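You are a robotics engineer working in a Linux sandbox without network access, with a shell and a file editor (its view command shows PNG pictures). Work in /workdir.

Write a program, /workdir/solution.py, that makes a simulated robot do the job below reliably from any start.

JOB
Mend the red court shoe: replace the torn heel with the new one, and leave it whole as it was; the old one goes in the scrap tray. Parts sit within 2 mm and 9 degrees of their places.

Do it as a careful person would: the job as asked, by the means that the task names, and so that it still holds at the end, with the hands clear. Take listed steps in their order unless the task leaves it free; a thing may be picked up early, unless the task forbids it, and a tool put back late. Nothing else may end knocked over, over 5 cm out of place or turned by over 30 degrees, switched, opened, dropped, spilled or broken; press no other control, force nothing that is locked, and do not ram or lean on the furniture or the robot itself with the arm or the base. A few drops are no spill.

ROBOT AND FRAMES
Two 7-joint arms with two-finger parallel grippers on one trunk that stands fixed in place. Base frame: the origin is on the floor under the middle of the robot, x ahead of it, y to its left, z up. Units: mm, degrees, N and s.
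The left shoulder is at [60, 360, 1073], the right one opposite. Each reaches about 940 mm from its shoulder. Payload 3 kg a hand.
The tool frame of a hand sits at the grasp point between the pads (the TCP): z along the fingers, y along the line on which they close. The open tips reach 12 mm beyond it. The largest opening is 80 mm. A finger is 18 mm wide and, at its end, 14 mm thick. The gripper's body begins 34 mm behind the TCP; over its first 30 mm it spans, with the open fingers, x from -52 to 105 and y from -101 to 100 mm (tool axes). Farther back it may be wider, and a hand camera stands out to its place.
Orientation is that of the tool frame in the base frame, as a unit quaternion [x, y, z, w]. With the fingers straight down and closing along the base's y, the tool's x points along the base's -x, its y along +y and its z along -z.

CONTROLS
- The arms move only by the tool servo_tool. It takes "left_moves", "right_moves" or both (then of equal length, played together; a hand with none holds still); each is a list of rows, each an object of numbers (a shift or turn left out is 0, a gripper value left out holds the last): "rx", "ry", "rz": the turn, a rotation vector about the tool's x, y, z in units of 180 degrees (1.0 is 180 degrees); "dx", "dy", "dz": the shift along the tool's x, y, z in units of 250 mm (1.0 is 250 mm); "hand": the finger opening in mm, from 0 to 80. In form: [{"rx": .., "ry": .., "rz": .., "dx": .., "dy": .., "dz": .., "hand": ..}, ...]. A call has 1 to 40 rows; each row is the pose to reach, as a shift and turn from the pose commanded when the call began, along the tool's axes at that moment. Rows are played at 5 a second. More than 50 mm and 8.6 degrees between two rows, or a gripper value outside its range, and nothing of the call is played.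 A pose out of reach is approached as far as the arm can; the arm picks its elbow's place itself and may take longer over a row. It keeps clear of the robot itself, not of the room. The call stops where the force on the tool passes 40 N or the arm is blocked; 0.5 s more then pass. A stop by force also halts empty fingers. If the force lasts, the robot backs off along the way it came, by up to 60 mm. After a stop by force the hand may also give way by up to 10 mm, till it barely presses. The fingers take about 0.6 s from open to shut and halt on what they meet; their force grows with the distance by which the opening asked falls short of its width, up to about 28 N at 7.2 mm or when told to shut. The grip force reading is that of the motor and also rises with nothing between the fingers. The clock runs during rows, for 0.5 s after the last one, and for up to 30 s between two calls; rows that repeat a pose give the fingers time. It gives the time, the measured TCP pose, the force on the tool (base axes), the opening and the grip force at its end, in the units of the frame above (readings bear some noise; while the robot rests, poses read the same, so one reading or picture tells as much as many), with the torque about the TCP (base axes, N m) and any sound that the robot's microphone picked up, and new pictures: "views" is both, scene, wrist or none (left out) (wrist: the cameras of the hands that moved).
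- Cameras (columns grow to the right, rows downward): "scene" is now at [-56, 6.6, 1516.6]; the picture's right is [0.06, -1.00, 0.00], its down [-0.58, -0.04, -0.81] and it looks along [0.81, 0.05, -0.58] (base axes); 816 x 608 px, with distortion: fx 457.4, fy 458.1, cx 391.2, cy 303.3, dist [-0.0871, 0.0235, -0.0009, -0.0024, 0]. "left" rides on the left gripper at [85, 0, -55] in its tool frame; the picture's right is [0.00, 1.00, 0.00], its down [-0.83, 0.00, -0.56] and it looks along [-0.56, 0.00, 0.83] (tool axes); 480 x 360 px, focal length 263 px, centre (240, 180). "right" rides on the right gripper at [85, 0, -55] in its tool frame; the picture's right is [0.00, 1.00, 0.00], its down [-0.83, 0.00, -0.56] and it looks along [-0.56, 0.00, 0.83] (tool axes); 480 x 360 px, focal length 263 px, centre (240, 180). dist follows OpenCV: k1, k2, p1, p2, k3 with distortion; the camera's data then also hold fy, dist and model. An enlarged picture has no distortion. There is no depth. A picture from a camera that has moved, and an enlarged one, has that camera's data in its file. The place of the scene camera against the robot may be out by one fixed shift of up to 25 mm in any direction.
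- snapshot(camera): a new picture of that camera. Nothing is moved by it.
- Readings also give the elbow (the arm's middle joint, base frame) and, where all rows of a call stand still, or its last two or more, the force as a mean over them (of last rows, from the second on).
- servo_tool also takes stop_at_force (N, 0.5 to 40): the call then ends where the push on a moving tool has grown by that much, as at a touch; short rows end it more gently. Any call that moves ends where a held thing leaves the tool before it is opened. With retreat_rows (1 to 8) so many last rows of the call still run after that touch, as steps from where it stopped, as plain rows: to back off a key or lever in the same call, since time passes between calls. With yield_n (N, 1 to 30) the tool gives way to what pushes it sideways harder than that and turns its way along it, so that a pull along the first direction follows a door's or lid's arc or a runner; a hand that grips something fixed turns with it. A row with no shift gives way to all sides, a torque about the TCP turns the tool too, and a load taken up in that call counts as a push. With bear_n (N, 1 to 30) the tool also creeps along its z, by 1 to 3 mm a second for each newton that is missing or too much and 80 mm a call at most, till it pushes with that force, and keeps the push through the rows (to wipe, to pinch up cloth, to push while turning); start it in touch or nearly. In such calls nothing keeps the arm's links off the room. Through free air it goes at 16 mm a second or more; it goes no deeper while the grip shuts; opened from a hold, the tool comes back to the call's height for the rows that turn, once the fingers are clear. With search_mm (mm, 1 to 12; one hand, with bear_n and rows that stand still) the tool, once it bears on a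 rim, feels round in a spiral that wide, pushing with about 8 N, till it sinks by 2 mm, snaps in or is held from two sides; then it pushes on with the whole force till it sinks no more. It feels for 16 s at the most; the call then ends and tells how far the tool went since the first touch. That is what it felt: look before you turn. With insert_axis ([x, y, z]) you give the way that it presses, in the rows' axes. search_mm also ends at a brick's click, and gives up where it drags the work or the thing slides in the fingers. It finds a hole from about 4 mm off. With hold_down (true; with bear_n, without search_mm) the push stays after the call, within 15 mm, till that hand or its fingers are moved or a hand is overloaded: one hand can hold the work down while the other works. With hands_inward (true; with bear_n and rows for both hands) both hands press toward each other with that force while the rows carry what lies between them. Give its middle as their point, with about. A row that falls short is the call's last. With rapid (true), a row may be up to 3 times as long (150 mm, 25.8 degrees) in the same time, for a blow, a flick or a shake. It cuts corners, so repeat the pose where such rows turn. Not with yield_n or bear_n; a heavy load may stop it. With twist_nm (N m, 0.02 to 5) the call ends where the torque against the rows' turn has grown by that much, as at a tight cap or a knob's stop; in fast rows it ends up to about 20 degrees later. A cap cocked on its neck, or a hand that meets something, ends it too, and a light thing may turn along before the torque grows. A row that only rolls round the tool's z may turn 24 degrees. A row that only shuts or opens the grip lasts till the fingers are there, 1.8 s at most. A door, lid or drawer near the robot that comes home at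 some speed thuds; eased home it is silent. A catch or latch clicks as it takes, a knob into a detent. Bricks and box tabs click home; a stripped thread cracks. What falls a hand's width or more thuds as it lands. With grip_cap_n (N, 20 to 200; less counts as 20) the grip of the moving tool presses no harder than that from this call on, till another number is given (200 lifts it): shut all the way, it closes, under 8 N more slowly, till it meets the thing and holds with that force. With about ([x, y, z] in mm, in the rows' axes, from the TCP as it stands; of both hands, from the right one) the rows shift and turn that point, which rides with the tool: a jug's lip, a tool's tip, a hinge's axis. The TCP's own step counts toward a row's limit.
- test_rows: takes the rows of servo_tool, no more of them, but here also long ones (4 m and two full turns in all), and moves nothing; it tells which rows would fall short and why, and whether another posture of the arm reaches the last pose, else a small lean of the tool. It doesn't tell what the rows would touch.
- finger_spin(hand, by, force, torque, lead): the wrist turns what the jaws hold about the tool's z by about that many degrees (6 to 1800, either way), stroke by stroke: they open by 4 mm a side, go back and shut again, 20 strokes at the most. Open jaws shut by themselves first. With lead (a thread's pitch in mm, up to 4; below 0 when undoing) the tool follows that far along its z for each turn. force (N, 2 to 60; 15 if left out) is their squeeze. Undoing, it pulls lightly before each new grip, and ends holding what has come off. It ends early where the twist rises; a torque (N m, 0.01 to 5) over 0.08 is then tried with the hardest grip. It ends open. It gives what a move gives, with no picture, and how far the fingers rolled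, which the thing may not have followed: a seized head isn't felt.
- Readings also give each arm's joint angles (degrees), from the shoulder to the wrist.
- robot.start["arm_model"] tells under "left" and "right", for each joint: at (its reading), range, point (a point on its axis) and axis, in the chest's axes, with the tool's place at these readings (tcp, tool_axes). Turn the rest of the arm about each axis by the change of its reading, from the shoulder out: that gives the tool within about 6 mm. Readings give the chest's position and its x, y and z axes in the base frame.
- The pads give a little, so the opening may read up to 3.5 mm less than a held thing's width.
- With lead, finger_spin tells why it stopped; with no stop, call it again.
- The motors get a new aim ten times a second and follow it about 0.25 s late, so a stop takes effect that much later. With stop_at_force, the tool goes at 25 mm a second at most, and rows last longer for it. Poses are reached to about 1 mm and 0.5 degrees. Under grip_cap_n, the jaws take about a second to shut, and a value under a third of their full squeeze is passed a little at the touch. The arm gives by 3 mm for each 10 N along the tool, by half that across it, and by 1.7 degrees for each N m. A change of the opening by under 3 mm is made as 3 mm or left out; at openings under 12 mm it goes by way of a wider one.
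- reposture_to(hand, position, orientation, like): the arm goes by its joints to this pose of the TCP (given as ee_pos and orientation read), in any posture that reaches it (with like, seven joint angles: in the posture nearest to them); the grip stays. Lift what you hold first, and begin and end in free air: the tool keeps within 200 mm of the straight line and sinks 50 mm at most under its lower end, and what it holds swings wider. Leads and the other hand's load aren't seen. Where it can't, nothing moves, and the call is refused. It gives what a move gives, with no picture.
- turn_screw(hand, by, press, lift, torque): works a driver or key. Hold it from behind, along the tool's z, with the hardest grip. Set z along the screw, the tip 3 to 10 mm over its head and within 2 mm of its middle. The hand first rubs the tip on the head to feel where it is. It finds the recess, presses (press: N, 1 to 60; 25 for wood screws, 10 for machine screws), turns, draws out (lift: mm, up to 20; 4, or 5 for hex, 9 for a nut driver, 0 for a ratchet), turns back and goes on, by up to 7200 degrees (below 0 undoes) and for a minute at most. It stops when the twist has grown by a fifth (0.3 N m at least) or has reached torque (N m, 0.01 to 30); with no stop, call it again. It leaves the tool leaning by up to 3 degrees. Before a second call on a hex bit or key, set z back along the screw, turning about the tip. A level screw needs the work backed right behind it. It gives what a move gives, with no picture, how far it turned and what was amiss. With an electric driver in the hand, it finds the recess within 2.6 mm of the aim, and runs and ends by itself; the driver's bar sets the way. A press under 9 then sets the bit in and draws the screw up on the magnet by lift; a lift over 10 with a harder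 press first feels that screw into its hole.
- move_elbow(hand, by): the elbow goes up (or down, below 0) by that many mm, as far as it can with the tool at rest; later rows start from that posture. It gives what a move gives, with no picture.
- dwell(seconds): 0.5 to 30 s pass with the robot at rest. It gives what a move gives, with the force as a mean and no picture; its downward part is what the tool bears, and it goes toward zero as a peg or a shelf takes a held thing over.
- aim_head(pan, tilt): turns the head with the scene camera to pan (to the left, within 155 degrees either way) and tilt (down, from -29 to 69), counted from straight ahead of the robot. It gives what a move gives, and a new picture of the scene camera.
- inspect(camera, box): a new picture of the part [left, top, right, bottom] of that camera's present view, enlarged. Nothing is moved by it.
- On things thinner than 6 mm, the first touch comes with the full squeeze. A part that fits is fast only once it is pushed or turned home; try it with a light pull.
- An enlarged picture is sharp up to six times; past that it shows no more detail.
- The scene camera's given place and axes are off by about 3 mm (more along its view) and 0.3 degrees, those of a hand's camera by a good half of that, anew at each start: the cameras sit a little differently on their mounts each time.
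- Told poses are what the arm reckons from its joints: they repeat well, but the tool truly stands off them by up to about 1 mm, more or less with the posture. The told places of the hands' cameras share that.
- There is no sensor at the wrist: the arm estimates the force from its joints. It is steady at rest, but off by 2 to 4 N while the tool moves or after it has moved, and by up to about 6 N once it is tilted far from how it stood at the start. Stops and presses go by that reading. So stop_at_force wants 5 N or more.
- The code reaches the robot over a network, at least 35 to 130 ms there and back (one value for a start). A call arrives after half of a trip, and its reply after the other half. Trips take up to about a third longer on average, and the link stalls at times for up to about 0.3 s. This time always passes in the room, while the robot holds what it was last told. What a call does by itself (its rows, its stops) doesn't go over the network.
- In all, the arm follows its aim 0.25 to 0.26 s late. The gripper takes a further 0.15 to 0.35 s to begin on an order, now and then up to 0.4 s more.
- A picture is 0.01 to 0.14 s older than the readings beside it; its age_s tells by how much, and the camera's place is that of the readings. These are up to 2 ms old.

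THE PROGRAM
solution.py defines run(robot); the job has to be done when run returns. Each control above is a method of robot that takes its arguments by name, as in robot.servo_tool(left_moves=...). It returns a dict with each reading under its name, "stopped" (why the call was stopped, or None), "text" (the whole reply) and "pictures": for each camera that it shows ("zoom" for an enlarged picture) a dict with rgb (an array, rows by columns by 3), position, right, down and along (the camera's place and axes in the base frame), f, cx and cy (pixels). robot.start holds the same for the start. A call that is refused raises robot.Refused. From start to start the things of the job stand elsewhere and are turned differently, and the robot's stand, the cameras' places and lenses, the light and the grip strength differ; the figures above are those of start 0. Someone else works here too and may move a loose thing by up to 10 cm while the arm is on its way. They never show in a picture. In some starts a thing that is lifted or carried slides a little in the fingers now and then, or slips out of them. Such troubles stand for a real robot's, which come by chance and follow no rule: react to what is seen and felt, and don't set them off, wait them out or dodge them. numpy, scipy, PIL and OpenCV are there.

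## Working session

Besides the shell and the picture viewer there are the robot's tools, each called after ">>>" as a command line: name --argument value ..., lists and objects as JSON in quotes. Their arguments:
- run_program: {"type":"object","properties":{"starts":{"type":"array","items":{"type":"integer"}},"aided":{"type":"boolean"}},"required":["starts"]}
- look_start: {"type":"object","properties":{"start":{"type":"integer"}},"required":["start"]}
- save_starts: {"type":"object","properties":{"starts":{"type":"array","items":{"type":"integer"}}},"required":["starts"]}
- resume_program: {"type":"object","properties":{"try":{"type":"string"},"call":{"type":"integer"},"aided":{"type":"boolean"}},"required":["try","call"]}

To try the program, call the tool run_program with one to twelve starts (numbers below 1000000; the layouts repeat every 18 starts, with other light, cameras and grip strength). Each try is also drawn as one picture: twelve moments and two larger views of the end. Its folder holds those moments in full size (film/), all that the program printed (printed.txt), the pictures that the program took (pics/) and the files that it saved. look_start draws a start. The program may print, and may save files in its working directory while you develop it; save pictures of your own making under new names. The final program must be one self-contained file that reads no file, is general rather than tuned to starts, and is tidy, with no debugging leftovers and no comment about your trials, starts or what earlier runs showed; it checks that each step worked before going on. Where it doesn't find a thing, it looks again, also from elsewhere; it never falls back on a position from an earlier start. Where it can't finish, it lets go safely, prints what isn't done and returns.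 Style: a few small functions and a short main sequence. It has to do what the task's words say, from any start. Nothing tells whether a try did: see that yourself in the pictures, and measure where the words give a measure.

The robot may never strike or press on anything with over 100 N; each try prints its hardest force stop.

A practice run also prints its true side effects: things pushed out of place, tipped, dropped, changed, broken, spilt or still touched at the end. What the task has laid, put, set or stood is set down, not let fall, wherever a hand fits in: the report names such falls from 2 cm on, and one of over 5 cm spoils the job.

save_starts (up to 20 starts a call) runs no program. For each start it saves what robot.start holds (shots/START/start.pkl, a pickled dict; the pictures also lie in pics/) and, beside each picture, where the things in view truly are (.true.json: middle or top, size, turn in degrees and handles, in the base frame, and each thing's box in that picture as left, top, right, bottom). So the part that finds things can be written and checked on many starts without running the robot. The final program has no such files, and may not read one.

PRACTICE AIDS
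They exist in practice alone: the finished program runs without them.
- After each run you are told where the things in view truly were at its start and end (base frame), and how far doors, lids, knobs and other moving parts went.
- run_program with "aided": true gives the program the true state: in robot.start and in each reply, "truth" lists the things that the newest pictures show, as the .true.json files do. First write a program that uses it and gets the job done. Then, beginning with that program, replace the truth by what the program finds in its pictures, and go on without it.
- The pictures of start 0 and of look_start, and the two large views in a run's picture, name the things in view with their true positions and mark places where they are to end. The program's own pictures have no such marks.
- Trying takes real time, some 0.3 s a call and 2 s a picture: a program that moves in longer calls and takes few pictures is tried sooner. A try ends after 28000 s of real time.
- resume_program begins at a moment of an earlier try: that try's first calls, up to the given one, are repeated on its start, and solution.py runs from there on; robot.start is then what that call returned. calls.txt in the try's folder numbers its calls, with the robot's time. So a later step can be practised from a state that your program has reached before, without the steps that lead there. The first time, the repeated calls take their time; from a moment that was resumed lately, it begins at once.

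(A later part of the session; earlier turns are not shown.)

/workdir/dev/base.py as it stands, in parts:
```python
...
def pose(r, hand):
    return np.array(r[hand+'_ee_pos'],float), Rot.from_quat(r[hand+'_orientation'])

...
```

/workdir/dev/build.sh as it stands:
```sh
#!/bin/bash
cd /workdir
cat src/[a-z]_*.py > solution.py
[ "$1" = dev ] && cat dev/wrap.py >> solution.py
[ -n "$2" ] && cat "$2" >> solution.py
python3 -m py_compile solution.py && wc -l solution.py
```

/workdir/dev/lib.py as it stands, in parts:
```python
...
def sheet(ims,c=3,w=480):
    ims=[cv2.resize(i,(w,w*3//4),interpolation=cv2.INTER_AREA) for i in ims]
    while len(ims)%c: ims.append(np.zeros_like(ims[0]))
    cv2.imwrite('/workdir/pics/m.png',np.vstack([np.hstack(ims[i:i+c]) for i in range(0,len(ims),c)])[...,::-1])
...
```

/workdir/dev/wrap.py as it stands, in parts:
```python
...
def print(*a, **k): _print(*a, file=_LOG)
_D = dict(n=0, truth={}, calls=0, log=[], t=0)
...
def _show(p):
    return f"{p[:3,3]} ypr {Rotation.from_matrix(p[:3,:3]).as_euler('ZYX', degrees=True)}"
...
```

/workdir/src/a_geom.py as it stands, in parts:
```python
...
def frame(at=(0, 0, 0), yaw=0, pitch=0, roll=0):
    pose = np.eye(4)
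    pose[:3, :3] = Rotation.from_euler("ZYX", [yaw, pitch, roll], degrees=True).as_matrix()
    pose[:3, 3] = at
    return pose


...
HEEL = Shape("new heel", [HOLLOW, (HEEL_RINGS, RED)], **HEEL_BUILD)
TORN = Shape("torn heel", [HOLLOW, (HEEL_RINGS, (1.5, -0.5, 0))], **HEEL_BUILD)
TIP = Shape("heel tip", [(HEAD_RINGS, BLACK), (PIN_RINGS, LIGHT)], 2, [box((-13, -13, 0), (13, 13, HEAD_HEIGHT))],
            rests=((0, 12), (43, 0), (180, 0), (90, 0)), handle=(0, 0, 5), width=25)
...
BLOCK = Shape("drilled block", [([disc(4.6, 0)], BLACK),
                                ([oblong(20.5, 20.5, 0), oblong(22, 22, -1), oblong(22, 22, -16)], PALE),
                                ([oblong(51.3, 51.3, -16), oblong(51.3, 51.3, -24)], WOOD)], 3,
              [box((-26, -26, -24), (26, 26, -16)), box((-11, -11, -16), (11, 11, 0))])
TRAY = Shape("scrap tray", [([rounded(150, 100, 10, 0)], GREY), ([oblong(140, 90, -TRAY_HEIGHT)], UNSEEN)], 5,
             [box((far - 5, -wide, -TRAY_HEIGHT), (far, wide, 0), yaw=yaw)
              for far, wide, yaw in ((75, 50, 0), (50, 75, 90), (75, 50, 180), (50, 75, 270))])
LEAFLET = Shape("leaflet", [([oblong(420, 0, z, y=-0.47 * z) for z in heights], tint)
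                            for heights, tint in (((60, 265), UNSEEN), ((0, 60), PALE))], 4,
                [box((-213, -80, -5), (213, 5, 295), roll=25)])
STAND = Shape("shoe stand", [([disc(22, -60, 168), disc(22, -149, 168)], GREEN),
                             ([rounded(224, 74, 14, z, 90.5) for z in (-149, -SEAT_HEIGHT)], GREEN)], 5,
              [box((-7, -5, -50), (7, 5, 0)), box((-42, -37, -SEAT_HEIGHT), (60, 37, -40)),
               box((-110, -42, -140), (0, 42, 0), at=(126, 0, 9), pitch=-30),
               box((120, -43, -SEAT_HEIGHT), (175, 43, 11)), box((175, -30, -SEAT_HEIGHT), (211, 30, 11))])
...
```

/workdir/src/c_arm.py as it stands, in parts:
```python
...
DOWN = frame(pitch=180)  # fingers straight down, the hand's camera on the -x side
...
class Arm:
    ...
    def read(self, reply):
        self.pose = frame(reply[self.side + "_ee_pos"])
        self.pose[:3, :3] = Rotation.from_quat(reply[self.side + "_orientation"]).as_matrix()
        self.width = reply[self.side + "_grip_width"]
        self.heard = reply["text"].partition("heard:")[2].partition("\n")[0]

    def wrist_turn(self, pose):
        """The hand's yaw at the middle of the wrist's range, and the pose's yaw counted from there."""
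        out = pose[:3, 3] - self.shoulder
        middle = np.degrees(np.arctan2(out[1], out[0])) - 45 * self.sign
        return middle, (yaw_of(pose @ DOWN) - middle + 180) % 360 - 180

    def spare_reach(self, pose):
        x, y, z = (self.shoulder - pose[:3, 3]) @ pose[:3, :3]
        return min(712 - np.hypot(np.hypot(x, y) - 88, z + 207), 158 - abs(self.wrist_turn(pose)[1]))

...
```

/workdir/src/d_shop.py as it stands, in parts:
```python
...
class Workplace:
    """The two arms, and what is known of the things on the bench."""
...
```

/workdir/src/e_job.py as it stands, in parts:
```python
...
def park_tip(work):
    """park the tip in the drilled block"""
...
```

```bash
cd /workdir; sed -n '/== fit_new_heel/,$p' runs/020_start31/log.txt | cut -c1-200 | sed 's/stopped in row.*force on.*/STOP/' | head -90; echo ======; sed -n '/== fit_new_heel/,$p' runs/020_start32/log.txt | cut -c1-200 | sed 's/stopped in row.*force on.*/STOP/'
```

```text
== fit_new_heel #70 t120
 match new heel r30 merit 0.77 0s [628.3 202.7 896.3] ypr [150.  -0.  -0.] mid [627.7 203.1 873.3] truth@74 [627. 203. 873.] y150 t0 [23, 24]
== close_on #74 t128 right turn 180 lean 12 world -30 12
   #75 t129 r n2 g [627.4 202.9 917.3] F [ 1.1  0.2 -0.3] w 58.3  
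   #76 t132 r n12 g6 [627.6 203.9 896.6] F [ 0.5 -0.2  0.3] w 58.3  
   #77 t134 r n5 g [627.6 203.9 896.5] F [ 0.5 -0.1  0.4] w 30.2  
   #78 t137 HELD new heel [  4.8   0.5  22.7   0.  178.9] hand z 961
== set_down #78 t137 [591.2 203.1 896.7] ypr [119.9  -0.    0. ]
   #80 t144 r n24 g6 [591.  203.7 896.7] F [ 0.8 -1.   0.5] w 30.2 STOP
   #81 t146 r n5 g [591.  203.7 896.8] F [ 0.9 -0.7 -0.1] w 58.3  
   !! Setback the new heel is hard to get at
== fit_new_heel #82 t147
 match new heel r30 merit 0.80 0s [591.7 202.8 896.5] ypr [119.7  -0.    0. ] mid [591.3 203.4 873.5] truth@86 [591. 203. 873.] y119 t0 [25, 26]
== close_on #86 t153 right turn -90 lean 12 world 30 12
   #87 t154 r n2 g [591.2 202.4 917.6] F [ 1.3 -1.   0.2] w 58.3  
   #88 t157 r n12 g6 [590.9 202.2 896.5] F [ 1.  -1.3 -0.2] w 58.3  
   #89 t159 r n5 g [590.8 202.3 896.5] F [ 1.4 -1.3 -0.4] w 29.3  
   #90 t161 HELD new heel [ 4.5  0.5 22.9  0.  90.7] hand z 961
   #91 t166 HELD new heel [ 4.9  0.4 28.   1.  91.1] hand z 1123
 match post's bore r7 merit 0.89 0s [ 712.5  -76.7 1007.7] ypr [90.  0.  0.] mid [ 712.5  -76.7 1006.7]  [27, 28]
== insert #94 t168
 refine new heel share 0.53 in tool [-1.   0.   0.2] -> [-2.4 -0.4 10.3] rot [-0.2  4.   1. ] [29]
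   #96 t169 HELD new heel [ 5.5  0.8 28.6  4.  91.3] hand z 1073
   #98 t174 r n37 g5 [ 707.5  -76.5 1045.9] F [ 1.4 -0.7  1.1] w 27.1 STOP
 refine new heel share 0.45 in tool [-2.4 -0.4 10.3] -> [-3.6 -0.3 12.1] rot [0.6 1.8 1. ] [30]
== set_down #100 t177 [590.7 -67.1 896.9] ypr [89.4 -0.4 -0.1]
   #102 t184 r n24 g6 [586.1 -66.6 903.3] F [ 1.1 -0.1  0.4] w 26.9 STOP
   #102 t184 HELD new heel [ 6.3  0.7 28.7  1.  90.8] hand z 903
   #103 t186 r n5 g [585.4 -66.6 903.4] F [ 1.2 -0.5  0.6] w 58.1  
   !! Setback the new heel does not go into its place
== fit_new_heel #104 t188
 match new heel r30 merit 0.79 0s [587.2 -67.2 896.2] ypr [91.5 -0.4 -0.1] mid [587.2 -66.3 873.2] truth@108 [587. -66. 873.] y91 t0 [31, 32]
== close_on #108 t191 right turn -90 lean 12 world 2 12
   #109 t192 r n2 g [586.2 -66.8 917.7] F [ 1.7  0.2 -0.4] w 58.1  
   #110 t195 r n12 g6 [586.7 -67.  896. ] F [ 0.5 -2.   0.5] w 58.1  
   #111 t197 r n5 g [586.6 -67.  896. ] F [ 0.8 -1.9  0.6] w 29.8  
   #112 t200 HELD new heel [ 4.1  0.1 21.8  0.  89.3] hand z 961
   #115 t204 HELD new heel [ 4.8  0.8 25.2  0.  90.9] hand z 1104
 match post's bore r7 merit 0.89 0s [ 712.1  -76.9 1007.7] ypr [90.4  0.   0. ] mid [ 712.1  -76.9 1006.7]  [33, 34]
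== insert #116 t204
 refine new heel share 0.58 in tool [-0.7 -0.1 -0.1] -> [-2.5 -0.4  6.4] rot [0.7 2.  0.4] [35]
   #118 t206 HELD new heel [ 4.5  0.5 25.4  2.  90.6] hand z 1070
   #120 t214 r n37 g5 [ 708.1  -76.2 1011. ] F [ 0.9 -0.8 -0.7] w 28.3  
   #121 t216 r n5 g5 [ 708.2  -76.4 1010.1] F [ 1.7 -0.7  0.8] w 28.3 STOP
   #122 t218 r n5 g [ 708.2  -76.4 1010.1] F [ 1.5 -1.   0.5] w 58.3  
 match new heel r30 merit 0.56 0s [ 709.8  -76.7 1007.7] ypr [92.4  0.   0. ] mid [709.8 -75.9 984.7] truth@127 [709. -76. 984.] y92 t1 [36, 37]
== fit_tip #127 t222
 match heel tip r30 merit 0.75 0s [613.2  38.8 873.5] ypr [16.2  0.   0. ] mid [613.5  38.9 871.7] truth@131 [612.  39. 872.] y15 t0 [38, 39]
== close_on #131 t228 right turn 0 lean 12 world 16 12
   #132 t229 r n2 g [611.2  38.5 910.4] F [ 2.3 -0.6 -0.6] w 50.4  
   #133 t232 r n12 g6 [611.5  38.8 888.6] F [ 0.6 -1.7  0.5] w 50.4  
   #134 t234 r n5 g [611.4  38.3 888.6] F [ 1.1 -1.2  1. ] w 23.8  
   #135 t236 HELD heel tip [ 2.3  0.3 16.6  0.  -1.2] hand z 954
   #136 t240 HELD heel tip [ 3.   0.6 17.2  3.  -0.8] hand z 1104
 match post's bore r7 merit 0.88 0s [ 708.6  -76.2 1007.7] ypr [90.1  0.   0. ] mid [ 708.6  -76.2 1006.7]  [40, 41]
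== insert #139 t242
 refine heel tip share 0.83 in tool [ 1.4 -0.  15.1] -> [ 0.2 -0.  16.6] rot [ 0.  -4.2  0.6] [42]
   #141 t243 HELD heel tip [ 3.2 -0.3 17.   1.  -0.8] hand z 1046
   #143 t246 r n18 g5 [ 709.2  -77.8 1034.6] F [ 1.5 -1.1  0.5] w 24.7 STOP
 refine heel tip share 0.85 in tool [ 0.2 -0.  16.6] -> [-0.   0.1 16.6] rot [ 0.  -0.5  0.3] [43]
   #148 t253 r n18 g5 [ 709.3  -80.  1034.5] F [ 1.3 -1.1  0.4] w 24.7 STOP
 refine heel tip share 0.89 in tool [-0.   0.1 16.6] -> [-0.2 -0.  16.8] rot [ 0.2 -0.2  0. ] [44]
   #153 t259 r n18 g5 [ 709.   -77.2 1034.2] F [ 1.  -0.9  1.6] w 24.7 STOP
   #154 t265 r n29 g20 [ 708.6  -70.3 1023.7] F [0.9 1.2 3.2] w 25.0 STOP
   #154 t265 HELD heel tip [ 5.8 -0.2  8.  45.  -1.4] hand z 1024
 refine heel tip share 0.60 in tool [-0.2 -0.  16.8] -> [ 0.5 -0.1  6.9] rot [ 0.1  5.9 -0.3] [45]
   #157 t268 HELD heel tip [ 5.3  0.   7.7 40.  -0.7] hand z 1037
   #159 t271 r n18 g5 [ 710.1  -77.2 1024.1] F [ 0.4 -1.  -0.8] w 25.0 STOP
   #160 t275 r n29 g20 [ 710.4  -77.2 1023. ] F [0.  0.4 3.3] w 25.0 STOP
   #160 t275 HELD heel tip [ 5.6 -0.5  6.9 43.  -0.7] hand z 1023
   #161 t277 HELD heel tip [ 5.3  0.4  6.5 44.   0.6] hand z 1050
 refine heel tip share 0.67 in tool [ 0.5 -0.1  6.9] -> [1.2 0.1 5.3] rot [-0.1 -2.5  0.3] [46]
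   #163 t278 HELD heel tip [ 5.4  0.3  6.4 46.   0.1] hand z 1035
   #165 t281 r n18 g5 [ 708.   -75.7 1023.4] F [ 1.2 -0.5  1.2] w 25.0 STOP
 refine heel tip share 0.61 in tool [1.2 0.1 5.3] -> [1.8 0.2 5. ] rot [-0.1  0.1  0.3] [47]
   #170 t288 r n18 g5 [ 709.6  -78.8 1023.2] F [ 1.2 -1.6  0.3] w 25.0 STOP
   #171 t291 r n30 g20 [ 709.8  -79.2 1023.1] F [ 1.3 -1.6  3. ] w 25.0 STOP
 refine heel tip share 0.66 in tool [1.8 0.2 5. ] -> [2.5 0.2 4.4] rot [-0.   0.4  0.1] [48]
   #176 t297 r n18 g5 [ 709.2  -71.8 1023.3] F [ 1.1 -1.4  1. ] w 25.0 STOP
== set_down #177 t299 [590.5 -66.2 862.7] ypr [-1.3  0.3 -0.1]
   #178 t305 HELD heel tip [ 5.9 -0.5  6.1 50.  -0.3] hand z 897
   #179 t309 r n24 g6 [592.3 -65.9 865.6] F [ 1.  -1.2  0.1] w 25.0 STOP
   #180 t311 r n5 g [592.4 -65.9 865.6] F [ 0.9 -1.3  0.1] w 49.9  
   !! Setback the heel tip does not go into its place
== fit_tip #181 t312
 match heel tip r30 merit 0.30 1s [590.7 -67.1 857.1] ypr [89.9 -3.1 44.1] mid [589.4 -66.8 855.8] truth@185 [587. -66. 857.] y-1 t43 [49, 50]
   !! Setback the heel tip lies otherwise than it seemed
== fit_tip #185 t316
== park_tip #185 t316
 match heel tip r30 merit 0.35 1s [591.  -67.3 856.5] ypr [93.1 -6.2 42.7] mid [589.8 -67.  855.2] truth@189 [587. -66. 857.] y-1 t43 [51, 52]
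======
== fit_new_heel #82 t130
   MOVED new heel @83 [678.0, 218.0, 873.0] y-96.0 -> @84 [634.0, 181.0, 873.0] y-96.0 t0
 match new heel r30 merit 0.24 0s [634.  182.  895.9] ypr [-95.8   0.    0. ] mid [634.  181.2 872.9] truth@87 [634. 181. 873.] y-96 t0 [25, 26]
   !! Setback the new heel lies otherwise than it seemed
== fit_new_heel #87 t140
 match new heel r30 merit 0.80 0s [634.  182.7 896.4] ypr [-95.8  -0.   -0. ] mid [634.  182.  873.4] truth@92 [634. 181. 873.] y-96 t0 [27, 28]
== close_on #92 t152 right turn 90 lean 12 world -6 12
   #93 t154 r n2 g [633.5 183.2 918.6] F [ 1.1 -0.9 -0.8] w 58.5  
   #94 t157 r n13 g6 [633.4 183.1 896.1] F [ 0.6  0.6 -0.6] w 58.5  
   #95 t159 r n5 g [633.6 183.  896.2] F [ 0.3  1.1 -0.5] w 29.8  
   #96 t161 HELD new heel [  3.9  -0.6  22.9   0.  -90. ] hand z 961
 match post's bore r7 merit 0.88 0s [ 709.9  -77.2 1006.9] ypr [89.6  0.  -0. ] mid [ 709.9  -77.2 1005.9]  [29, 30]
== insert #100 t170
 refine new heel share 0.60 in tool [-0.5  0.  -0.1] -> [-3.5  0.4  3.3] rot [-1.3  1.9 -1.5] [31]
   #102 t172 HELD new heel [  3.3  -0.2  22.2   2.  -90. ] hand z 1065
   #104 t181 r n37 g5 [ 713.3  -77.2 1007.6] F [ 0.4 -0.5  1.6] w 29.6 STOP
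   #105 t183 r n5 g [ 713.3  -77.2 1007.6] F [ 0.6 -0.7  0.8] w 57.6  
 match new heel r30 merit 0.68 0s [ 711.5  -77.4 1007.3] ypr [87.3  0.  -0. ] mid [711.5 -76.7 984.3] truth@110 [712. -76. 984.] y88 t0 [32, 33]
== fit_tip #110 t187
 match heel tip r30 merit 0.66 0s [611.2  -3.9 874. ] ypr [14.  0.  0.] mid [611.4  -3.9 872.2] truth@114 [611.  -4. 872.] y14 t0 [34, 35]
== close_on #114 t195 right turn 0 lean 12 world 14 12
   #115 t196 r n2 g [608.9  -4.7 910.9] F [ 2.3 -0.8  0.4] w 49.6  
   #116 t199 r n12 g6 [609.5  -3.9 888.7] F [ 2.4 -0.6 -1.2] w 49.6  
   #117 t201 r n5 g [609.5  -3.9 888.8] F [ 2.4 -0.5 -1.2] w 24.0  
   #118 t204 HELD heel tip [ 1.5 -0.1 15.9  0.   0.1] hand z 954
 match post's bore r7 merit 0.87 0s [ 711.4  -76.  1006.9] ypr [91.  0. -0.] mid [ 711.4  -76.  1005.9]  [36, 37]
== insert #122 t209
 refine heel tip share 0.80 in tool [ 1.5 -0.  14.8] -> [ 0.7  0.2 14.8] rot [-0.1  0.1 -0. ] [38]
   #126 t214 r n18 g5 [ 711.   -78.5 1030.6] F [ 0.9 -0.6 -0.2] w 24.8 STOP
   #127 t219 r n29 g20 [ 711.4  -78.3 1021.6] F [ 0.7 -0.6  0. ] w 24.8 STOP
   #127 t219 HELD heel tip [ 2.2  0.5 15.5  2.  -0.4] hand z 1022
   #128 t221 r n5 g [ 710.5  -78.3 1021.6] F [ 0.5 -0.4  0. ] w 50.0  
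 match heel tip's head r6 merit 0.58 0s [ 710.4  -77.1 1008. ] ypr [88.4 -0.  -0. ] mid [ 710.4  -76.8 1012.1] truth@133 [ 711.  -77. 1006.] y89 t1 [39, 40]
calls 134 time 229.1
```

```bash
cd /workdir; sed -n '1,/== fit_new_heel/p' runs/020_start32/log.txt | grep -v '#.* [rl] n' | cut -c1-190; python3 - <<'E'
import cv2,numpy as np
exec(open('/workdir/dev/lib.py').read())
sheet([cv2.imread(f'/workdir/runs/020_start{s}/fit{i}.jpg')[...,::-1] for s,i in ((31,29),(31,35),(32,31),(31,42),(31,44),(32,38),(31,40),(31,41),(31,45))])
E
```

```text
== find_stand #0 t0
 refine finger pads share 0.78 in tool [0. 0. 0.] -> [ 1.9 -0.9 -0.8] rot [-0.  0.  0.] [1]
 refine finger pads share 0.79 in tool [0. 0. 0.] -> [-0.   1.  -1.5] rot [ 0.  0. -0.] [2]
 match shoe stand r100 merit 0.36 1s [ 741.8  -60.6 1007. ] ypr [90.4  0.  -0. ] mid [741.1  29.9 898.5]  [3]
 match leaflet r36 merit 0.10 0s [810.9  12.2 850. ] ypr [89.3  0.  -0. ] mid [873.2  11.5 982.5]  [4]
 match drilled block r100 merit 0.56 2s [639.1   8.5 874. ] ypr [11.7  0.  -0. ] mid [639.1   8.5 862. ] truth@0 [611.  -3. 862.] y-79 t0 [5]
 match scrap tray r100 merit 0.41 0s [ 696.4 -175.4  878. ] ypr [ 2.8 -0.  -0. ] mid [ 696.4 -175.4  864. ] truth@8 [ 670. -181.  864.] y-87 t0 [6]
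 match new heel r100 merit 0.73 2s [705.9 237.6 896. ] ypr [-97.9  -0.    0. ] mid [705.8 236.9 873. ] truth@8 [678. 218. 873.] y-96 t0 [7]
== find_seat #8 t9
 match heel tip's head r45 merit 0.73 0s [ 710.8  -76.3 1007.6] ypr [89.7  0.  -0. ] mid [ 710.8  -76.1 1011.7] truth@12 [ 711.  -77. 1006.] y90 t0 [8, 9]
 match heel tip's head r6 merit 0.45 0s [ 710.8  -76.3 1006.9] ypr [90.  0. -0.] mid [ 710.8  -76.  1011. ] truth@16 [ 711.  -77. 1006.] y90 t0 [10, 11]
== pull_tip #16 t22
== close_on #20 t34 right turn 0 lean 12 world 90 12
   #24 t43 HELD heel tip [ 0.9 -0.1 16.   0.   0. ] hand z 1052
== park_tip #25 t46
 match drilled block r30 merit 0.66 0s [611.   -3.  875.1] ypr [11.  0. -0.] mid [611.   -3.  863.1] truth@30 [611.  -3. 862.] y-79 t0 [12, 13]
== insert #30 t56
 refine heel tip share 0.82 in tool [ 0.6 -0.  14.6] -> [-0.8  0.  14.8] rot [-0.1 -0.4  0.3] [14]
 refine heel tip share 0.80 in tool [-0.8  0.  14.8] -> [-1.4  0.3 15.2] rot [-0.2 -0.5 -0.3] [15]
 refine heel tip share 0.85 in tool [-1.4  0.3 15.2] -> [-1.6  0.3 15.5] rot [-0.1 -0.1  0.1] [16]
   #45 t75 HELD heel tip [ 1.7 -0.3 15.   1.   0.2] hand z 927
 refine heel tip share 0.79 in tool [-1.6  0.3 15.5] -> [-2.   0.4 15.9] rot [-0.1 -0.1 -0.2] [17]
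 refine heel tip share 0.90 in tool [-2.   0.4 15.9] -> [-1.7  0.5 15.5] rot [-0.4  0.2  0.1] [18]
 refine heel tip share 0.89 in tool [-1.7  0.5 15.5] -> [-1.3  0.7 15.3] rot [-0.2  0.3 -0.9] [19]
 refine heel tip share 0.92 in tool [-1.3  0.7 15.3] -> [-1.7  0.6 15.6] rot [-0.1 -0.1 -0.2] [20]
== scrap_torn_heel #66 t102
 match torn heel r30 merit 0.39 0s [ 711.1  -77.2 1007.5] ypr [90.  0. -0.] mid [711.1 -76.5 984.5] truth@70 [711. -76. 984.] y90 t0 [21, 22]
== close_on #70 t108 right turn 0 lean 12 world 90 12
   #74 t117 HELD torn heel [ 3.5 -0.2 22.2  0.  -0.1] hand z 1072
 match scrap tray r30 merit 0.50 0s [ 670.  -180.9  877.4] ypr [ 2.5  0.  -0. ] mid [ 670.  -180.9  863.4] truth@78 [ 670. -181.  864.] y-87 t0 [23, 24]
== set_down #78 t121 [ 669.9 -181.5  899.5] ypr [89.9  0.2 -0.1]
== fit_new_heel #82 t130
```

View /workdir/pics/m.png

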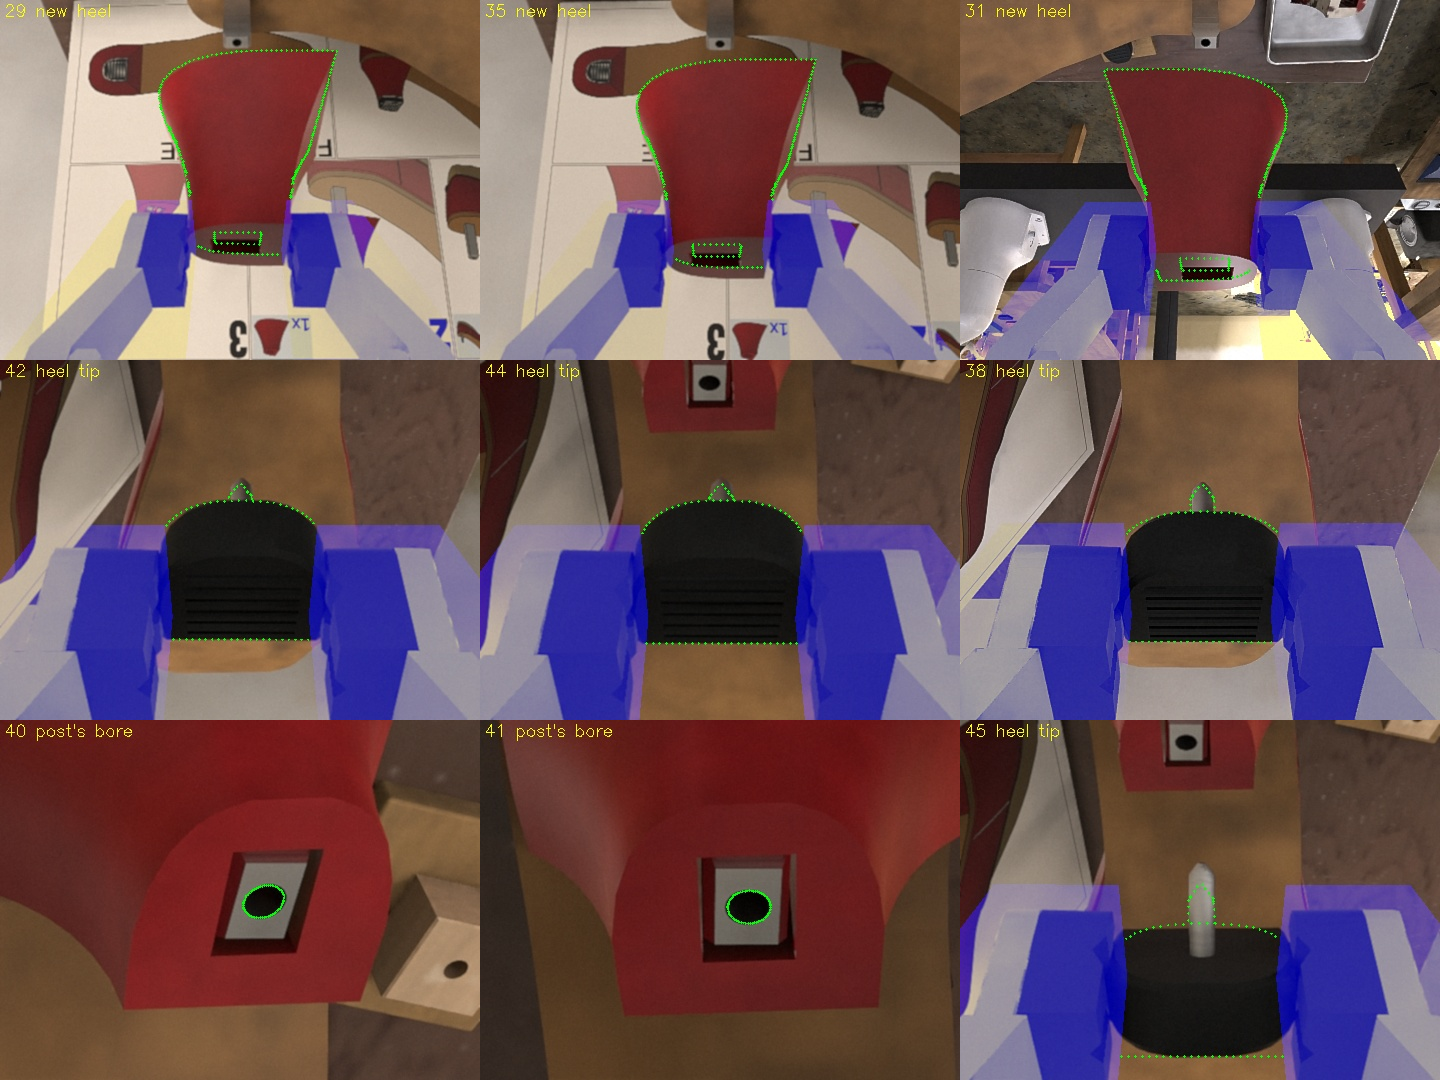

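```bash
cd /workdir; sed -n '/== park_tip #185/,$p' runs/020_start31/log.txt | cut -c1-200 | sed 's/stopped in row.*force on.*/STOP/' | grep -v '^  File\|^    [a-z^]' | head -50; tail -12 runs/020_start31/calls.txt | cut -c1-250; sed -n '/== park_tip/,/== scrap/p' runs/020_start32/log.txt | grep ' r n' | cut -c1-100;  sed -n '/== park_tip #25/,/== scrap/p' runs/020_start31/log.txt | cut -c1-120
```

```text
== park_tip #185 t316
 match heel tip r30 merit 0.35 1s [591.  -67.3 856.5] ypr [93.1 -6.2 42.7] mid [589.8 -67.  855.2] truth@189 [587. -66. 857.] y-1 t43 [51, 52]
== close_on #189 t320 right turn -95 lean 56 world -1 13
   #190 t322 r n3 g [593.1 -67.7 886.4] F [ 0.   0.3 -0.7] w 49.9  
   #191 t325 r n13 g6 [593.4 -68.  866.1] F [ 0.9 -0.9 -0.2] w 49.9 STOP
   #192 t328 r n5 g [593.5 -68.2 866.2] F [ 1.2 -0.7 -0.2] w 24.0  
   #193 t330 HELD heel tip [ 8.9 -0.4  5.9 43.   3.2] hand z 931
== set_down #193 t330 [592.  203.2 859.7] ypr [78.5 -3.2 42.9]
   #194 t334 HELD heel tip [ 8.6 -0.5  6.  43.   0.2] hand z 900
   #195 t338 r n24 g6 [594.8 202.1 865.1] F [ 1.3 -0.6  0. ] w 24.0 STOP
   #196 t340 r n5 g [594.8 202.2 865.1] F [ 0.9 -0.5 -0.4] w 49.9  
   !! Setback the heel tip is hard to get at
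== fit_tip #197 t342
== park_tip #197 t342
   !! Setback the right arm did not reach its goal
== fit_tip #198 t348
== park_tip #198 t348
   !! Setback the right arm did not reach its goal
== fit_tip #199 t349
== park_tip #199 t349
   !! Setback the right arm did not reach its goal
== fit_tip #200 t350
== park_tip #200 t350
   !! Setback the right arm did not reach its goal
== fit_tip #201 t351
== park_tip #201 t351
   !! Setback the right arm did not reach its goal
== fit_tip #202 t352
== park_tip #202 t352
   !! Setback the right arm did not reach its goal
== fit_tip #203 t353
== park_tip #203 t353
   !! Setback the right arm did not reach its goal
Traceback (most recent call last):
<run_path>.Setback: the right arm did not reach its goal
calls 204 time 354.1
193 330.1 s servo_tool
194 333.6 s servo_tool
195 338.4 s servo_tool
196 340.3 s servo_tool
197 341.9 s servo_tool
198 347.7 s servo_tool
199 348.7 s servo_tool
200 349.7 s servo_tool
201 351.0 s servo_tool
202 352.0 s servo_tool
203 353.1 s servo_tool
204 354.1 s servo_tool
   #34 t61 r n18 g5 [607.7  -3.7 899.8] F [ 0.5 -1.1 -0.2] w 25.0 stopped in row 8 (right hand): the
   #39 t66 r n18 g5 [605.3  -5.  899.8] F [ 1.2 -0.5 -0.3] w 25.0 stopped in row 7 (right hand): the
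   #44 t73 r n18 g5 [608.   -4.1 899.5] F [ 0.8 -0.1 -0.8] w 25.0 stopped in row 8 (right hand): the
   #49 t79 r n18 g5 [606.3  -6.1 899.8] F [ 1.3  0.2 -0.3] w 25.0 stopped in row 9 (right hand): the
   #54 t85 r n19 g5 [607.   -3.6 899.7] F [ 1.   0.7 -0.8] w 25.0 stopped in row 9 (right hand): the
   #59 t91 r n18 g5 [604.4  -5.5 899.8] F [ 1.3  0.2 -0.5] w 25.0 stopped in row 7 (right hand): the
   #64 t99 r n19 g5 [609.3  -4.4 887.9] F [ 0.2 -1.  -0.4] w 25.0 stopped in row 18 (right hand): th
   #65 t101 r n5 g [609.4  -4.3 888. ] F [ 1.1 -0.4 -0.9] w 50.0  
== park_tip #25 t46
 match drilled block r30 merit 0.62 0s [613.4  39.1 874.7] ypr [165.6  -0.    0. ] mid [613.4  39.1 862.7] truth@30 [614
== insert #30 t57
 refine heel tip share 0.78 in tool [ 1.4  0.  15.5] -> [ 0.5 -0.2 16.1] rot [ 0.2  0.  -0. ] [14]
   #34 t61 r n18 g5 [611.1  38.9 899.4] F [0.6 0.1 1.3] w 24.7 stopped in row 8 (right hand): the force on the tool chan
 refine heel tip share 0.78 in tool [ 0.5 -0.2 16.1] -> [-0.6 -0.  16.9] rot [-0.1 -0.8  0. ] [15]
   #39 t68 r n19 g5 [608.8  38.2 901.5] F [ 0.2 -0.4  0.3] w 24.7 stopped in row 8 (right hand): the force on the tool c
 refine heel tip share 0.80 in tool [-0.6 -0.  16.9] -> [-0.9  0.  17. ] rot [-0.1 -0.1  0.1] [16]
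   #44 t75 r n18 g5 [611.1  38.4 889.6] F [ 0.2 -0.7 -0.1] w 24.7 stopped in row 16 (right hand): the force on the tool 
   #45 t77 r n5 g [611.1  38.4 889.6] F [ 0.3 -0.7 -0.6] w 49.7  
== scrap_torn_heel #46 t79
```

```bash
cd /workdir; cat > dev/x4.py <<'E'

def _custom(robot):
    work = Workplace(robot); r = work.right
    seat = frame((711,-76,1007.5), 90)
    work.places = {STAND: seat, HEEL: seat, BLOCK: frame((612,38,874),-14), TRAY: frame((675,-190,878),3), TORN: frame((675,-190,900),89),
        LEAFLET: frame((780,-4,850),91), TIP: frame((592,203.2,859.7),78.5,-3.2,42.9)}
    _mv = Arm.move
    def mv(self, *goals, **k):
        print("move", [(_show(g @ DOWN), round(self.spare_reach(g)), round(self.wrist_turn(g)[1])) for g in goals[-1:]])
        try: _mv(self, *goals, **k)
        finally:
            x = robot.dwell(seconds=0.5); print("  at", _show(self.pose @ DOWN), x[self.side + "_joint angles"], x[self.side+"_elbow"])
    Arm.move = mv
    print(robot.start["arm_model"]["right"])
    park_tip(work)
E
dev/build.sh dev dev/x4.py
```

```text
1001 solution.py
```

>>> resume_program --try "020_start31" --call 197 --aided true

```text
start 31: the program ran to its end; ended at 349 s after 5 calls; force stops 0; side effects: none; picture: runs/021_start31/film.png
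truly, at the start (base frame, mm): new heel middle [627.0, 203.0, 873.0], turned 150.0 degrees; small heel tip middle [711.0, -76.0, 1006.0], turned 90.0 degrees; torn heel middle [711.0, -76.0, 984.0], turned 90.0 degrees; scrap tray top [675.0, -190.0, 854.0], turned -87.0 degrees; red court shoe middle [712.0, 15.0, 945.0], turned 90.0 degrees; drilled block middle [614.0, 39.0, 862.0], turned -104.0 degrees; scrap tray middle [675.0, -190.0, 864.0], turned -87.0 degrees
truly, at the end (base frame, mm): small heel tip middle [588.0, 204.0, 857.0], turned -15.0 degrees; drilled block middle [612.0, 38.0, 862.0], turned -104.0 degrees; red court shoe middle [712.0, 15.0, 945.0], turned 90.0 degrees; top stock chest drawer middle [705.0, 100.0, 723.0], slid to 0.0 (shut 0.0, open 343.0); leaflet middle [871.0, -4.0, 983.0], turned -89.0 degrees
truly, parts that move: top stock chest drawer slides from 0 (shut) to 343 (open) mm: 0 at the start, 0 to 0 on the way, 0 at the end; second stock chest drawer slides from 0 (shut) to 343 (open) mm: 0 at the start, 0 to 0 on the way, 0 at the end
EXC Setback('the right arm did not reach its goal')
```

```bash
cd /workdir; cut -c1-1500 runs/021*/log.txt | head -8
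```

```text
{'at': [5.46, -6.62, 3.47, 98.47, 0.4, 88.12, 8.88], 'range': [[-164.0, 164.0], [-99.0, 99.0], [-164.0, 164.0], [6.0, 174.0], [-164.0, 164.0], [-33.0, 179.0], [-209.0, 119.0]], 'point': [[60.0, -360.0, 0.0], [60.0, -360.0, 0.0], [23.7, -363.5, 313.9], [104.7, -350.7, 323.4], [486.4, -290.4, 393.3], [486.4, -290.4, 393.3], [573.4, -276.8, 286.4]], 'axis': [[0.0, 0.0, 1.0], [-0.0952, 0.9955, 0.0], [-0.1148, -0.011, 0.9933], [-0.1548, 0.9879, -0.007], [0.9875, 0.1545, -0.0326], [-0.1546, 0.988, 0.0001], [0.0002, 0.0001, -1.0]], 'slides': [False, False, False, False, False, False, False], 'tcp': [573.4, -276.8, 186.4], 'tool_axes': [[-1.0, -0.0002, -0.0002], [-0.0002, 1.0, 0.0001], [0.0002, 0.0001, -1.0]]}
== park_tip #0 t0
move [('[609.  250.4 932.6] ypr [165.1 -12.    0. ]', -45, 72)]
  at [ 603.8  237.4 1009. ] ypr [117.2 -12.    0.1] [38.2, 68.3, 28.5, 22.9, -15.2, 87.0, -68.4] [287.1, -131.0, 1122.9]
   !! Setback the right arm did not reach its goal
Traceback (most recent call last):
  File "solution.py", line 982, in run
    try: (globals().get("_custom") or _run)(P)
```

```bash
cd /workdir; cat > dev/x4.py <<'E'

def _custom(robot):
    work = Workplace(robot); r = work.right
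    z0 = r.pose[2, 3]; p0 = r.pose.copy()
    for k in range(22):
        step = inv(r.pose)[:3, :3] @ (0, 0, -1)
        x = robot.servo_tool(right_moves=[dict(dx=step[0] / 250, dy=step[1] / 250, dz=step[2] / 250)] * 3, views="wrist")
        r.read(x); o = _D["truth"]["small heel tip"]
        print(k + 1, r.pose[:3, 3] - p0[:3, 3], np.array(x["right_contact_force"]), np.array(x["right_ft_torque"]), r.heard, o["centre"], o["tilt"])
        if x["right_contact_force"][2] > 24 or o["tilt"] > 25: break
E
dev/build.sh dev dev/x4.py
```

```text
996 solution.py
```

>>> resume_program --try "020_start32" --call 126 --aided true

```text
start 32: the program ran to its end; ended at 239 s after 25 calls; force stops 0; side effects: re tip is still touched; picture: runs/022_start32/film.png
truly, at the start (base frame, mm): new heel middle [678.0, 218.0, 873.0], turned -96.0 degrees; small heel tip middle [711.0, -77.0, 1006.0], turned 90.0 degrees; torn heel middle [711.0, -76.0, 984.0], turned 90.0 degrees; scrap tray top [670.0, -181.0, 854.0], turned -87.0 degrees; red court shoe middle [712.0, 15.0, 945.0], turned 90.0 degrees; drilled block middle [611.0, -3.0, 862.0], turned -79.0 degrees; scrap tray middle [670.0, -181.0, 864.0], turned -87.0 degrees
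truly, at the end (base frame, mm): new heel middle [712.0, -76.0, 984.0], turned 88.0 degrees; small heel tip middle [712.0, -76.0, 1006.0], turned 90.0 degrees; torn heel middle [670.0, -181.0, 877.0], turned 90.0 degrees; scrap tray top [670.0, -181.0, 854.0], turned -87.0 degrees; red court shoe middle [712.0, 15.0, 945.0], turned 90.0 degrees; leaflet middle [870.0, -9.0, 983.0], turned -91.0 degrees; scrap tray middle [670.0, -181.0, 864.0], turned -87.0 degrees; drilled block middle [610.0, -3.0, 862.0], turned -79.0 degrees; top stock chest drawer middle [705.0, 100.0, 723.0], slid to 0.0 (shut 0.0, open 343.0)
truly, parts that move: top stock chest drawer slides from 0 (shut) to 343 (open) mm: 0 at the start, 0 to 0 on the way, 0 at the end; second stock chest drawer slides from 0 (shut) to 343 (open) mm: 0 at the start, 0 to 0 on the way, 0 at the end
```

>>> resume_program --try "020_start31" --call 153 --aided true

```text
start 31: the program ran to its end; ended at 285 s after 25 calls; force stops 0; side effects: re tip is still touched; picture: runs/023_start31/film.png
truly, at the start (base frame, mm): new heel middle [627.0, 203.0, 873.0], turned 150.0 degrees; small heel tip middle [711.0, -76.0, 1006.0], turned 90.0 degrees; torn heel middle [711.0, -76.0, 984.0], turned 90.0 degrees; scrap tray top [675.0, -190.0, 854.0], turned -87.0 degrees; red court shoe middle [712.0, 15.0, 945.0], turned 90.0 degrees; drilled block middle [614.0, 39.0, 862.0], turned -104.0 degrees; scrap tray middle [675.0, -190.0, 864.0], turned -87.0 degrees
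truly, at the end (base frame, mm): new heel middle [710.0, -76.0, 984.0], turned 90.0 degrees; small heel tip middle [710.0, -76.0, 1007.0], turned 90.0 degrees; torn heel middle [675.0, -190.0, 877.0], turned 89.0 degrees; scrap tray top [675.0, -190.0, 854.0], turned -87.0 degrees; red court shoe middle [712.0, 15.0, 945.0], turned 90.0 degrees; leaflet middle [871.0, -4.0, 983.0], turned -89.0 degrees; scrap tray middle [675.0, -190.0, 864.0], turned -87.0 degrees; drilled block middle [612.0, 38.0, 862.0], turned -104.0 degrees; top stock chest drawer middle [705.0, 100.0, 723.0], slid to 0.0 (shut 0.0, open 343.0)
truly, parts that move: top stock chest drawer slides from 0 (shut) to 343 (open) mm: 0 at the start, 0 to 0 on the way, 0 at the end; second stock chest drawer slides from 0 (shut) to 343 (open) mm: 0 at the start, 0 to 0 on the way, 0 at the end
```

```bash
cd /workdir; grep -v '#' runs/022*/log.txt | cut -c1-150;  grep -v '#' runs/023*/log.txt | cut -c1-150
```

```text
1 [0.1 0.  0.2] [ 1.2 -0.5  1.9] [0. 0. 0.]  [711.0, -77.0, 1014.0] 1
2 [0.1 0.  0.1] [ 1.  -0.6  3.6] [-0.   0.   0.1]  [711.0, -77.0, 1014.0] 1
3 [ 0.1  0.  -0.4] [ 0.9 -0.8  4.2] [-0.  -0.1  0.1]  [711.0, -77.0, 1014.0] 1
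4 [ 0.3  0.  -0.7] [ 0.8 -0.8  4.7] [-0.  -0.1  0.1]  [711.0, -77.0, 1014.0] 1
5 [ 0.3  0.  -2.6] [ 2.2 -0.3  4.4] [0.  0.1 0.1]  [711.0, -77.0, 1012.0] 1
6 [ 0.3  0.  -2.7] [ 1.9 -0.5  5.7] [0.  0.1 0.1]  [711.0, -77.0, 1012.0] 1
7 [ 0.6 -0.1 -3.1] [ 1.7 -0.5  7.6] [-0.   0.1  0.1]  [711.0, -77.0, 1011.0] 1
8 [ 0.8 -0.1 -3.4] [ 1.6 -0.8  9. ] [-0.   0.1  0.1]  [712.0, -77.0, 1011.0] 1
9 [ 0.9 -0.2 -3.9] [ 1.8 -1.1 10.7] [0.  0.1 0.1]  [712.0, -77.0, 1011.0] 1
10 [ 1.  -0.2 -3.9] [ 1.7 -1.  10.7] [-0.   0.1  0.1]  [712.0, -77.0, 1011.0] 1
11 [ 0.9  0.2 -4.5] [ 2.  -0.6 11.7] [0.  0.2 0.2]  [712.0, -77.0, 1010.0] 1
12 [ 1.2  0.5 -4.9] [ 1.1 -0.7 12.8] [0.  0.2 0.1]  [712.0, -76.0, 1010.0] 3
13 [ 1.   0.5 -5.2] [ 2.  -0.7 13.2] [-0.   0.1  0.1]  [712.0, -76.0, 1010.0] 3
14 [ 1.4  0.6 -8.3] [ 0.  -1.4  9.1] [0.1 0.1 0.2]  snap [712.0, -76.0, 1007.0] 4
15 [ 1.1  0.6 -8.4] [ 0.6 -1.6 10.7] [0.2 0.1 0.2]  [712.0, -76.0, 1007.0] 4
16 [ 1.4  0.6 -8.4] [-0.7 -2.2 13.1] [0.1 0.1 0.2]  [712.0, -76.0, 1007.0] 4
17 [ 1.2  0.6 -8.5] [ 0.5 -2.  14.5] [0.2 0.1 0.2]  [712.0, -76.0, 1006.0] 4
18 [ 1.2  0.6 -8.5] [ 0.3 -2.2 16.3] [0.2 0.1 0.2]  [712.0, -76.0, 1006.0] 4
19 [ 1.2  0.6 -8.6] [ 0.2 -2.2 17.9] [0.2 0.1 0.2]  [712.0, -76.0, 1006.0] 4
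20 [ 1.2  0.5 -8.7] [-0.1 -2.4 19.6] [0.2 0.1 0.2]  [712.0, -76.0, 1006.0] 4
21 [ 1.3  0.3 -9.2] [-0.3 -2.7 20.6] [ 0.2 -0.   0.2]  [712.0, -76.0, 1006.0] 3
22 [ 1.5  0.1 -9.4] [-0.8 -2.8 21.2] [ 0.2 -0.   0.2]  [712.0, -76.0, 1006.0] 2
calls 22 time 238.7
1 [0. 0. 0.] [ 1.  -0.6  3.4] [ 0.1 -0.1  0.2]  [709.0, -78.0, 1017.0] 2
2 [0.  0.1 0. ] [ 0.9 -0.8  5.1] [ 0.1 -0.   0.2]  [709.0, -78.0, 1017.0] 2
3 [0.2 0.1 0. ] [ 0.9 -1.   6.3] [ 0.1 -0.   0.2]  [709.0, -78.0, 1017.0] 2
4 [0.1 0.1 0. ] [ 0.9 -1.1  7.5] [ 0.1 -0.   0.2]  [709.0, -78.0, 1017.0] 2
5 [ 0.5  0.2 -0.1] [ 1.2 -1.5  8.6] [0.1 0.  0.3]  [709.0, -78.0, 1017.0] 2
6 [ 0.1  0.3 -0.2] [ 1.3 -1.2 10.3] [0.1 0.  0.3]  [709.0, -78.0, 1017.0] 2
7 [ 0.4  0.5 -0.2] [ 1.4 -1.  11.6] [0.1 0.  0.2]  [709.0, -78.0, 1017.0] 2
8 [ 0.   0.4 -0.1] [ 1.3 -1.1 13.2] [0.1 0.  0.2]  [709.0, -78.0, 1017.0] 2
9 [ 0.   0.7 -0.2] [ 1.4 -0.9 14.4] [0.1 0.  0.2]  [709.0, -77.0, 1017.0] 2
10 [ 0.1  1.3 -0.3] [ 1.4 -0.7 15.7] [0.1 0.  0.2]  [709.0, -77.0, 1017.0] 4
11 [ 0.3  1.5 -0.4] [ 1.1 -0.3 16.2] [ 0.1 -0.   0.2]  [709.0, -77.0, 1017.0] 4
12 [ 0.1  1.7 -0.6] [ 1.6  0.2 17.2] [0.1 0.  0.2]  [709.0, -77.0, 1017.0] 5
13 [-0.4  2.4 -7.2] [2.  1.6 9.2] [0.1 0.1 0.1]  [708.0, -76.0, 1011.0] 5
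14 [-0.2  2.2 -7.2] [ 1.6  1.9 10.5] [0.1 0.1 0.1]  [709.0, -76.0, 1011.0] 5
15 [-0.1  2.  -7.3] [ 2.   1.6 11.9] [0.1 0.1 0.1]  [709.0, -76.0, 1011.0] 5
16 [-0.1  2.4 -7.6] [ 2.1  0.5 13.2] [0.1 0.1 0.1]  [709.0, -76.0, 1010.0] 5
17 [-0.3  2.3 -7.8] [ 2.6  1.  14.6] [0.1 0.2 0.2]  [709.0, -76.0, 1010.0] 5
18 [ 0.6  2.1 -8.2] [ 2.   1.1 15.9] [0.1 0.1 0.2]  [710.0, -76.0, 1010.0] 5
19 [ 0.7  2.  -8.5] [ 2.   1.2 17.6] [0.1 0.1 0.2]  [710.0, -76.0, 1009.0] 5
20 [  0.9   2.  -11.1] [ 2.1  2.  14.8] [0.2 0.1 0.2]  snap [710.0, -76.0, 1007.0] 5
21 [  1.2   2.  -11.1] [ 1.6  0.3 16.1] [0.2 0.1 0.2]  [710.0, -76.0, 1007.0] 5
22 [  0.7   2.1 -11.2] [ 2.8  0.2 17.2] [0.3 0.1 0.3]  [710.0, -76.0, 1007.0] 5
calls 22 time 285.0
```

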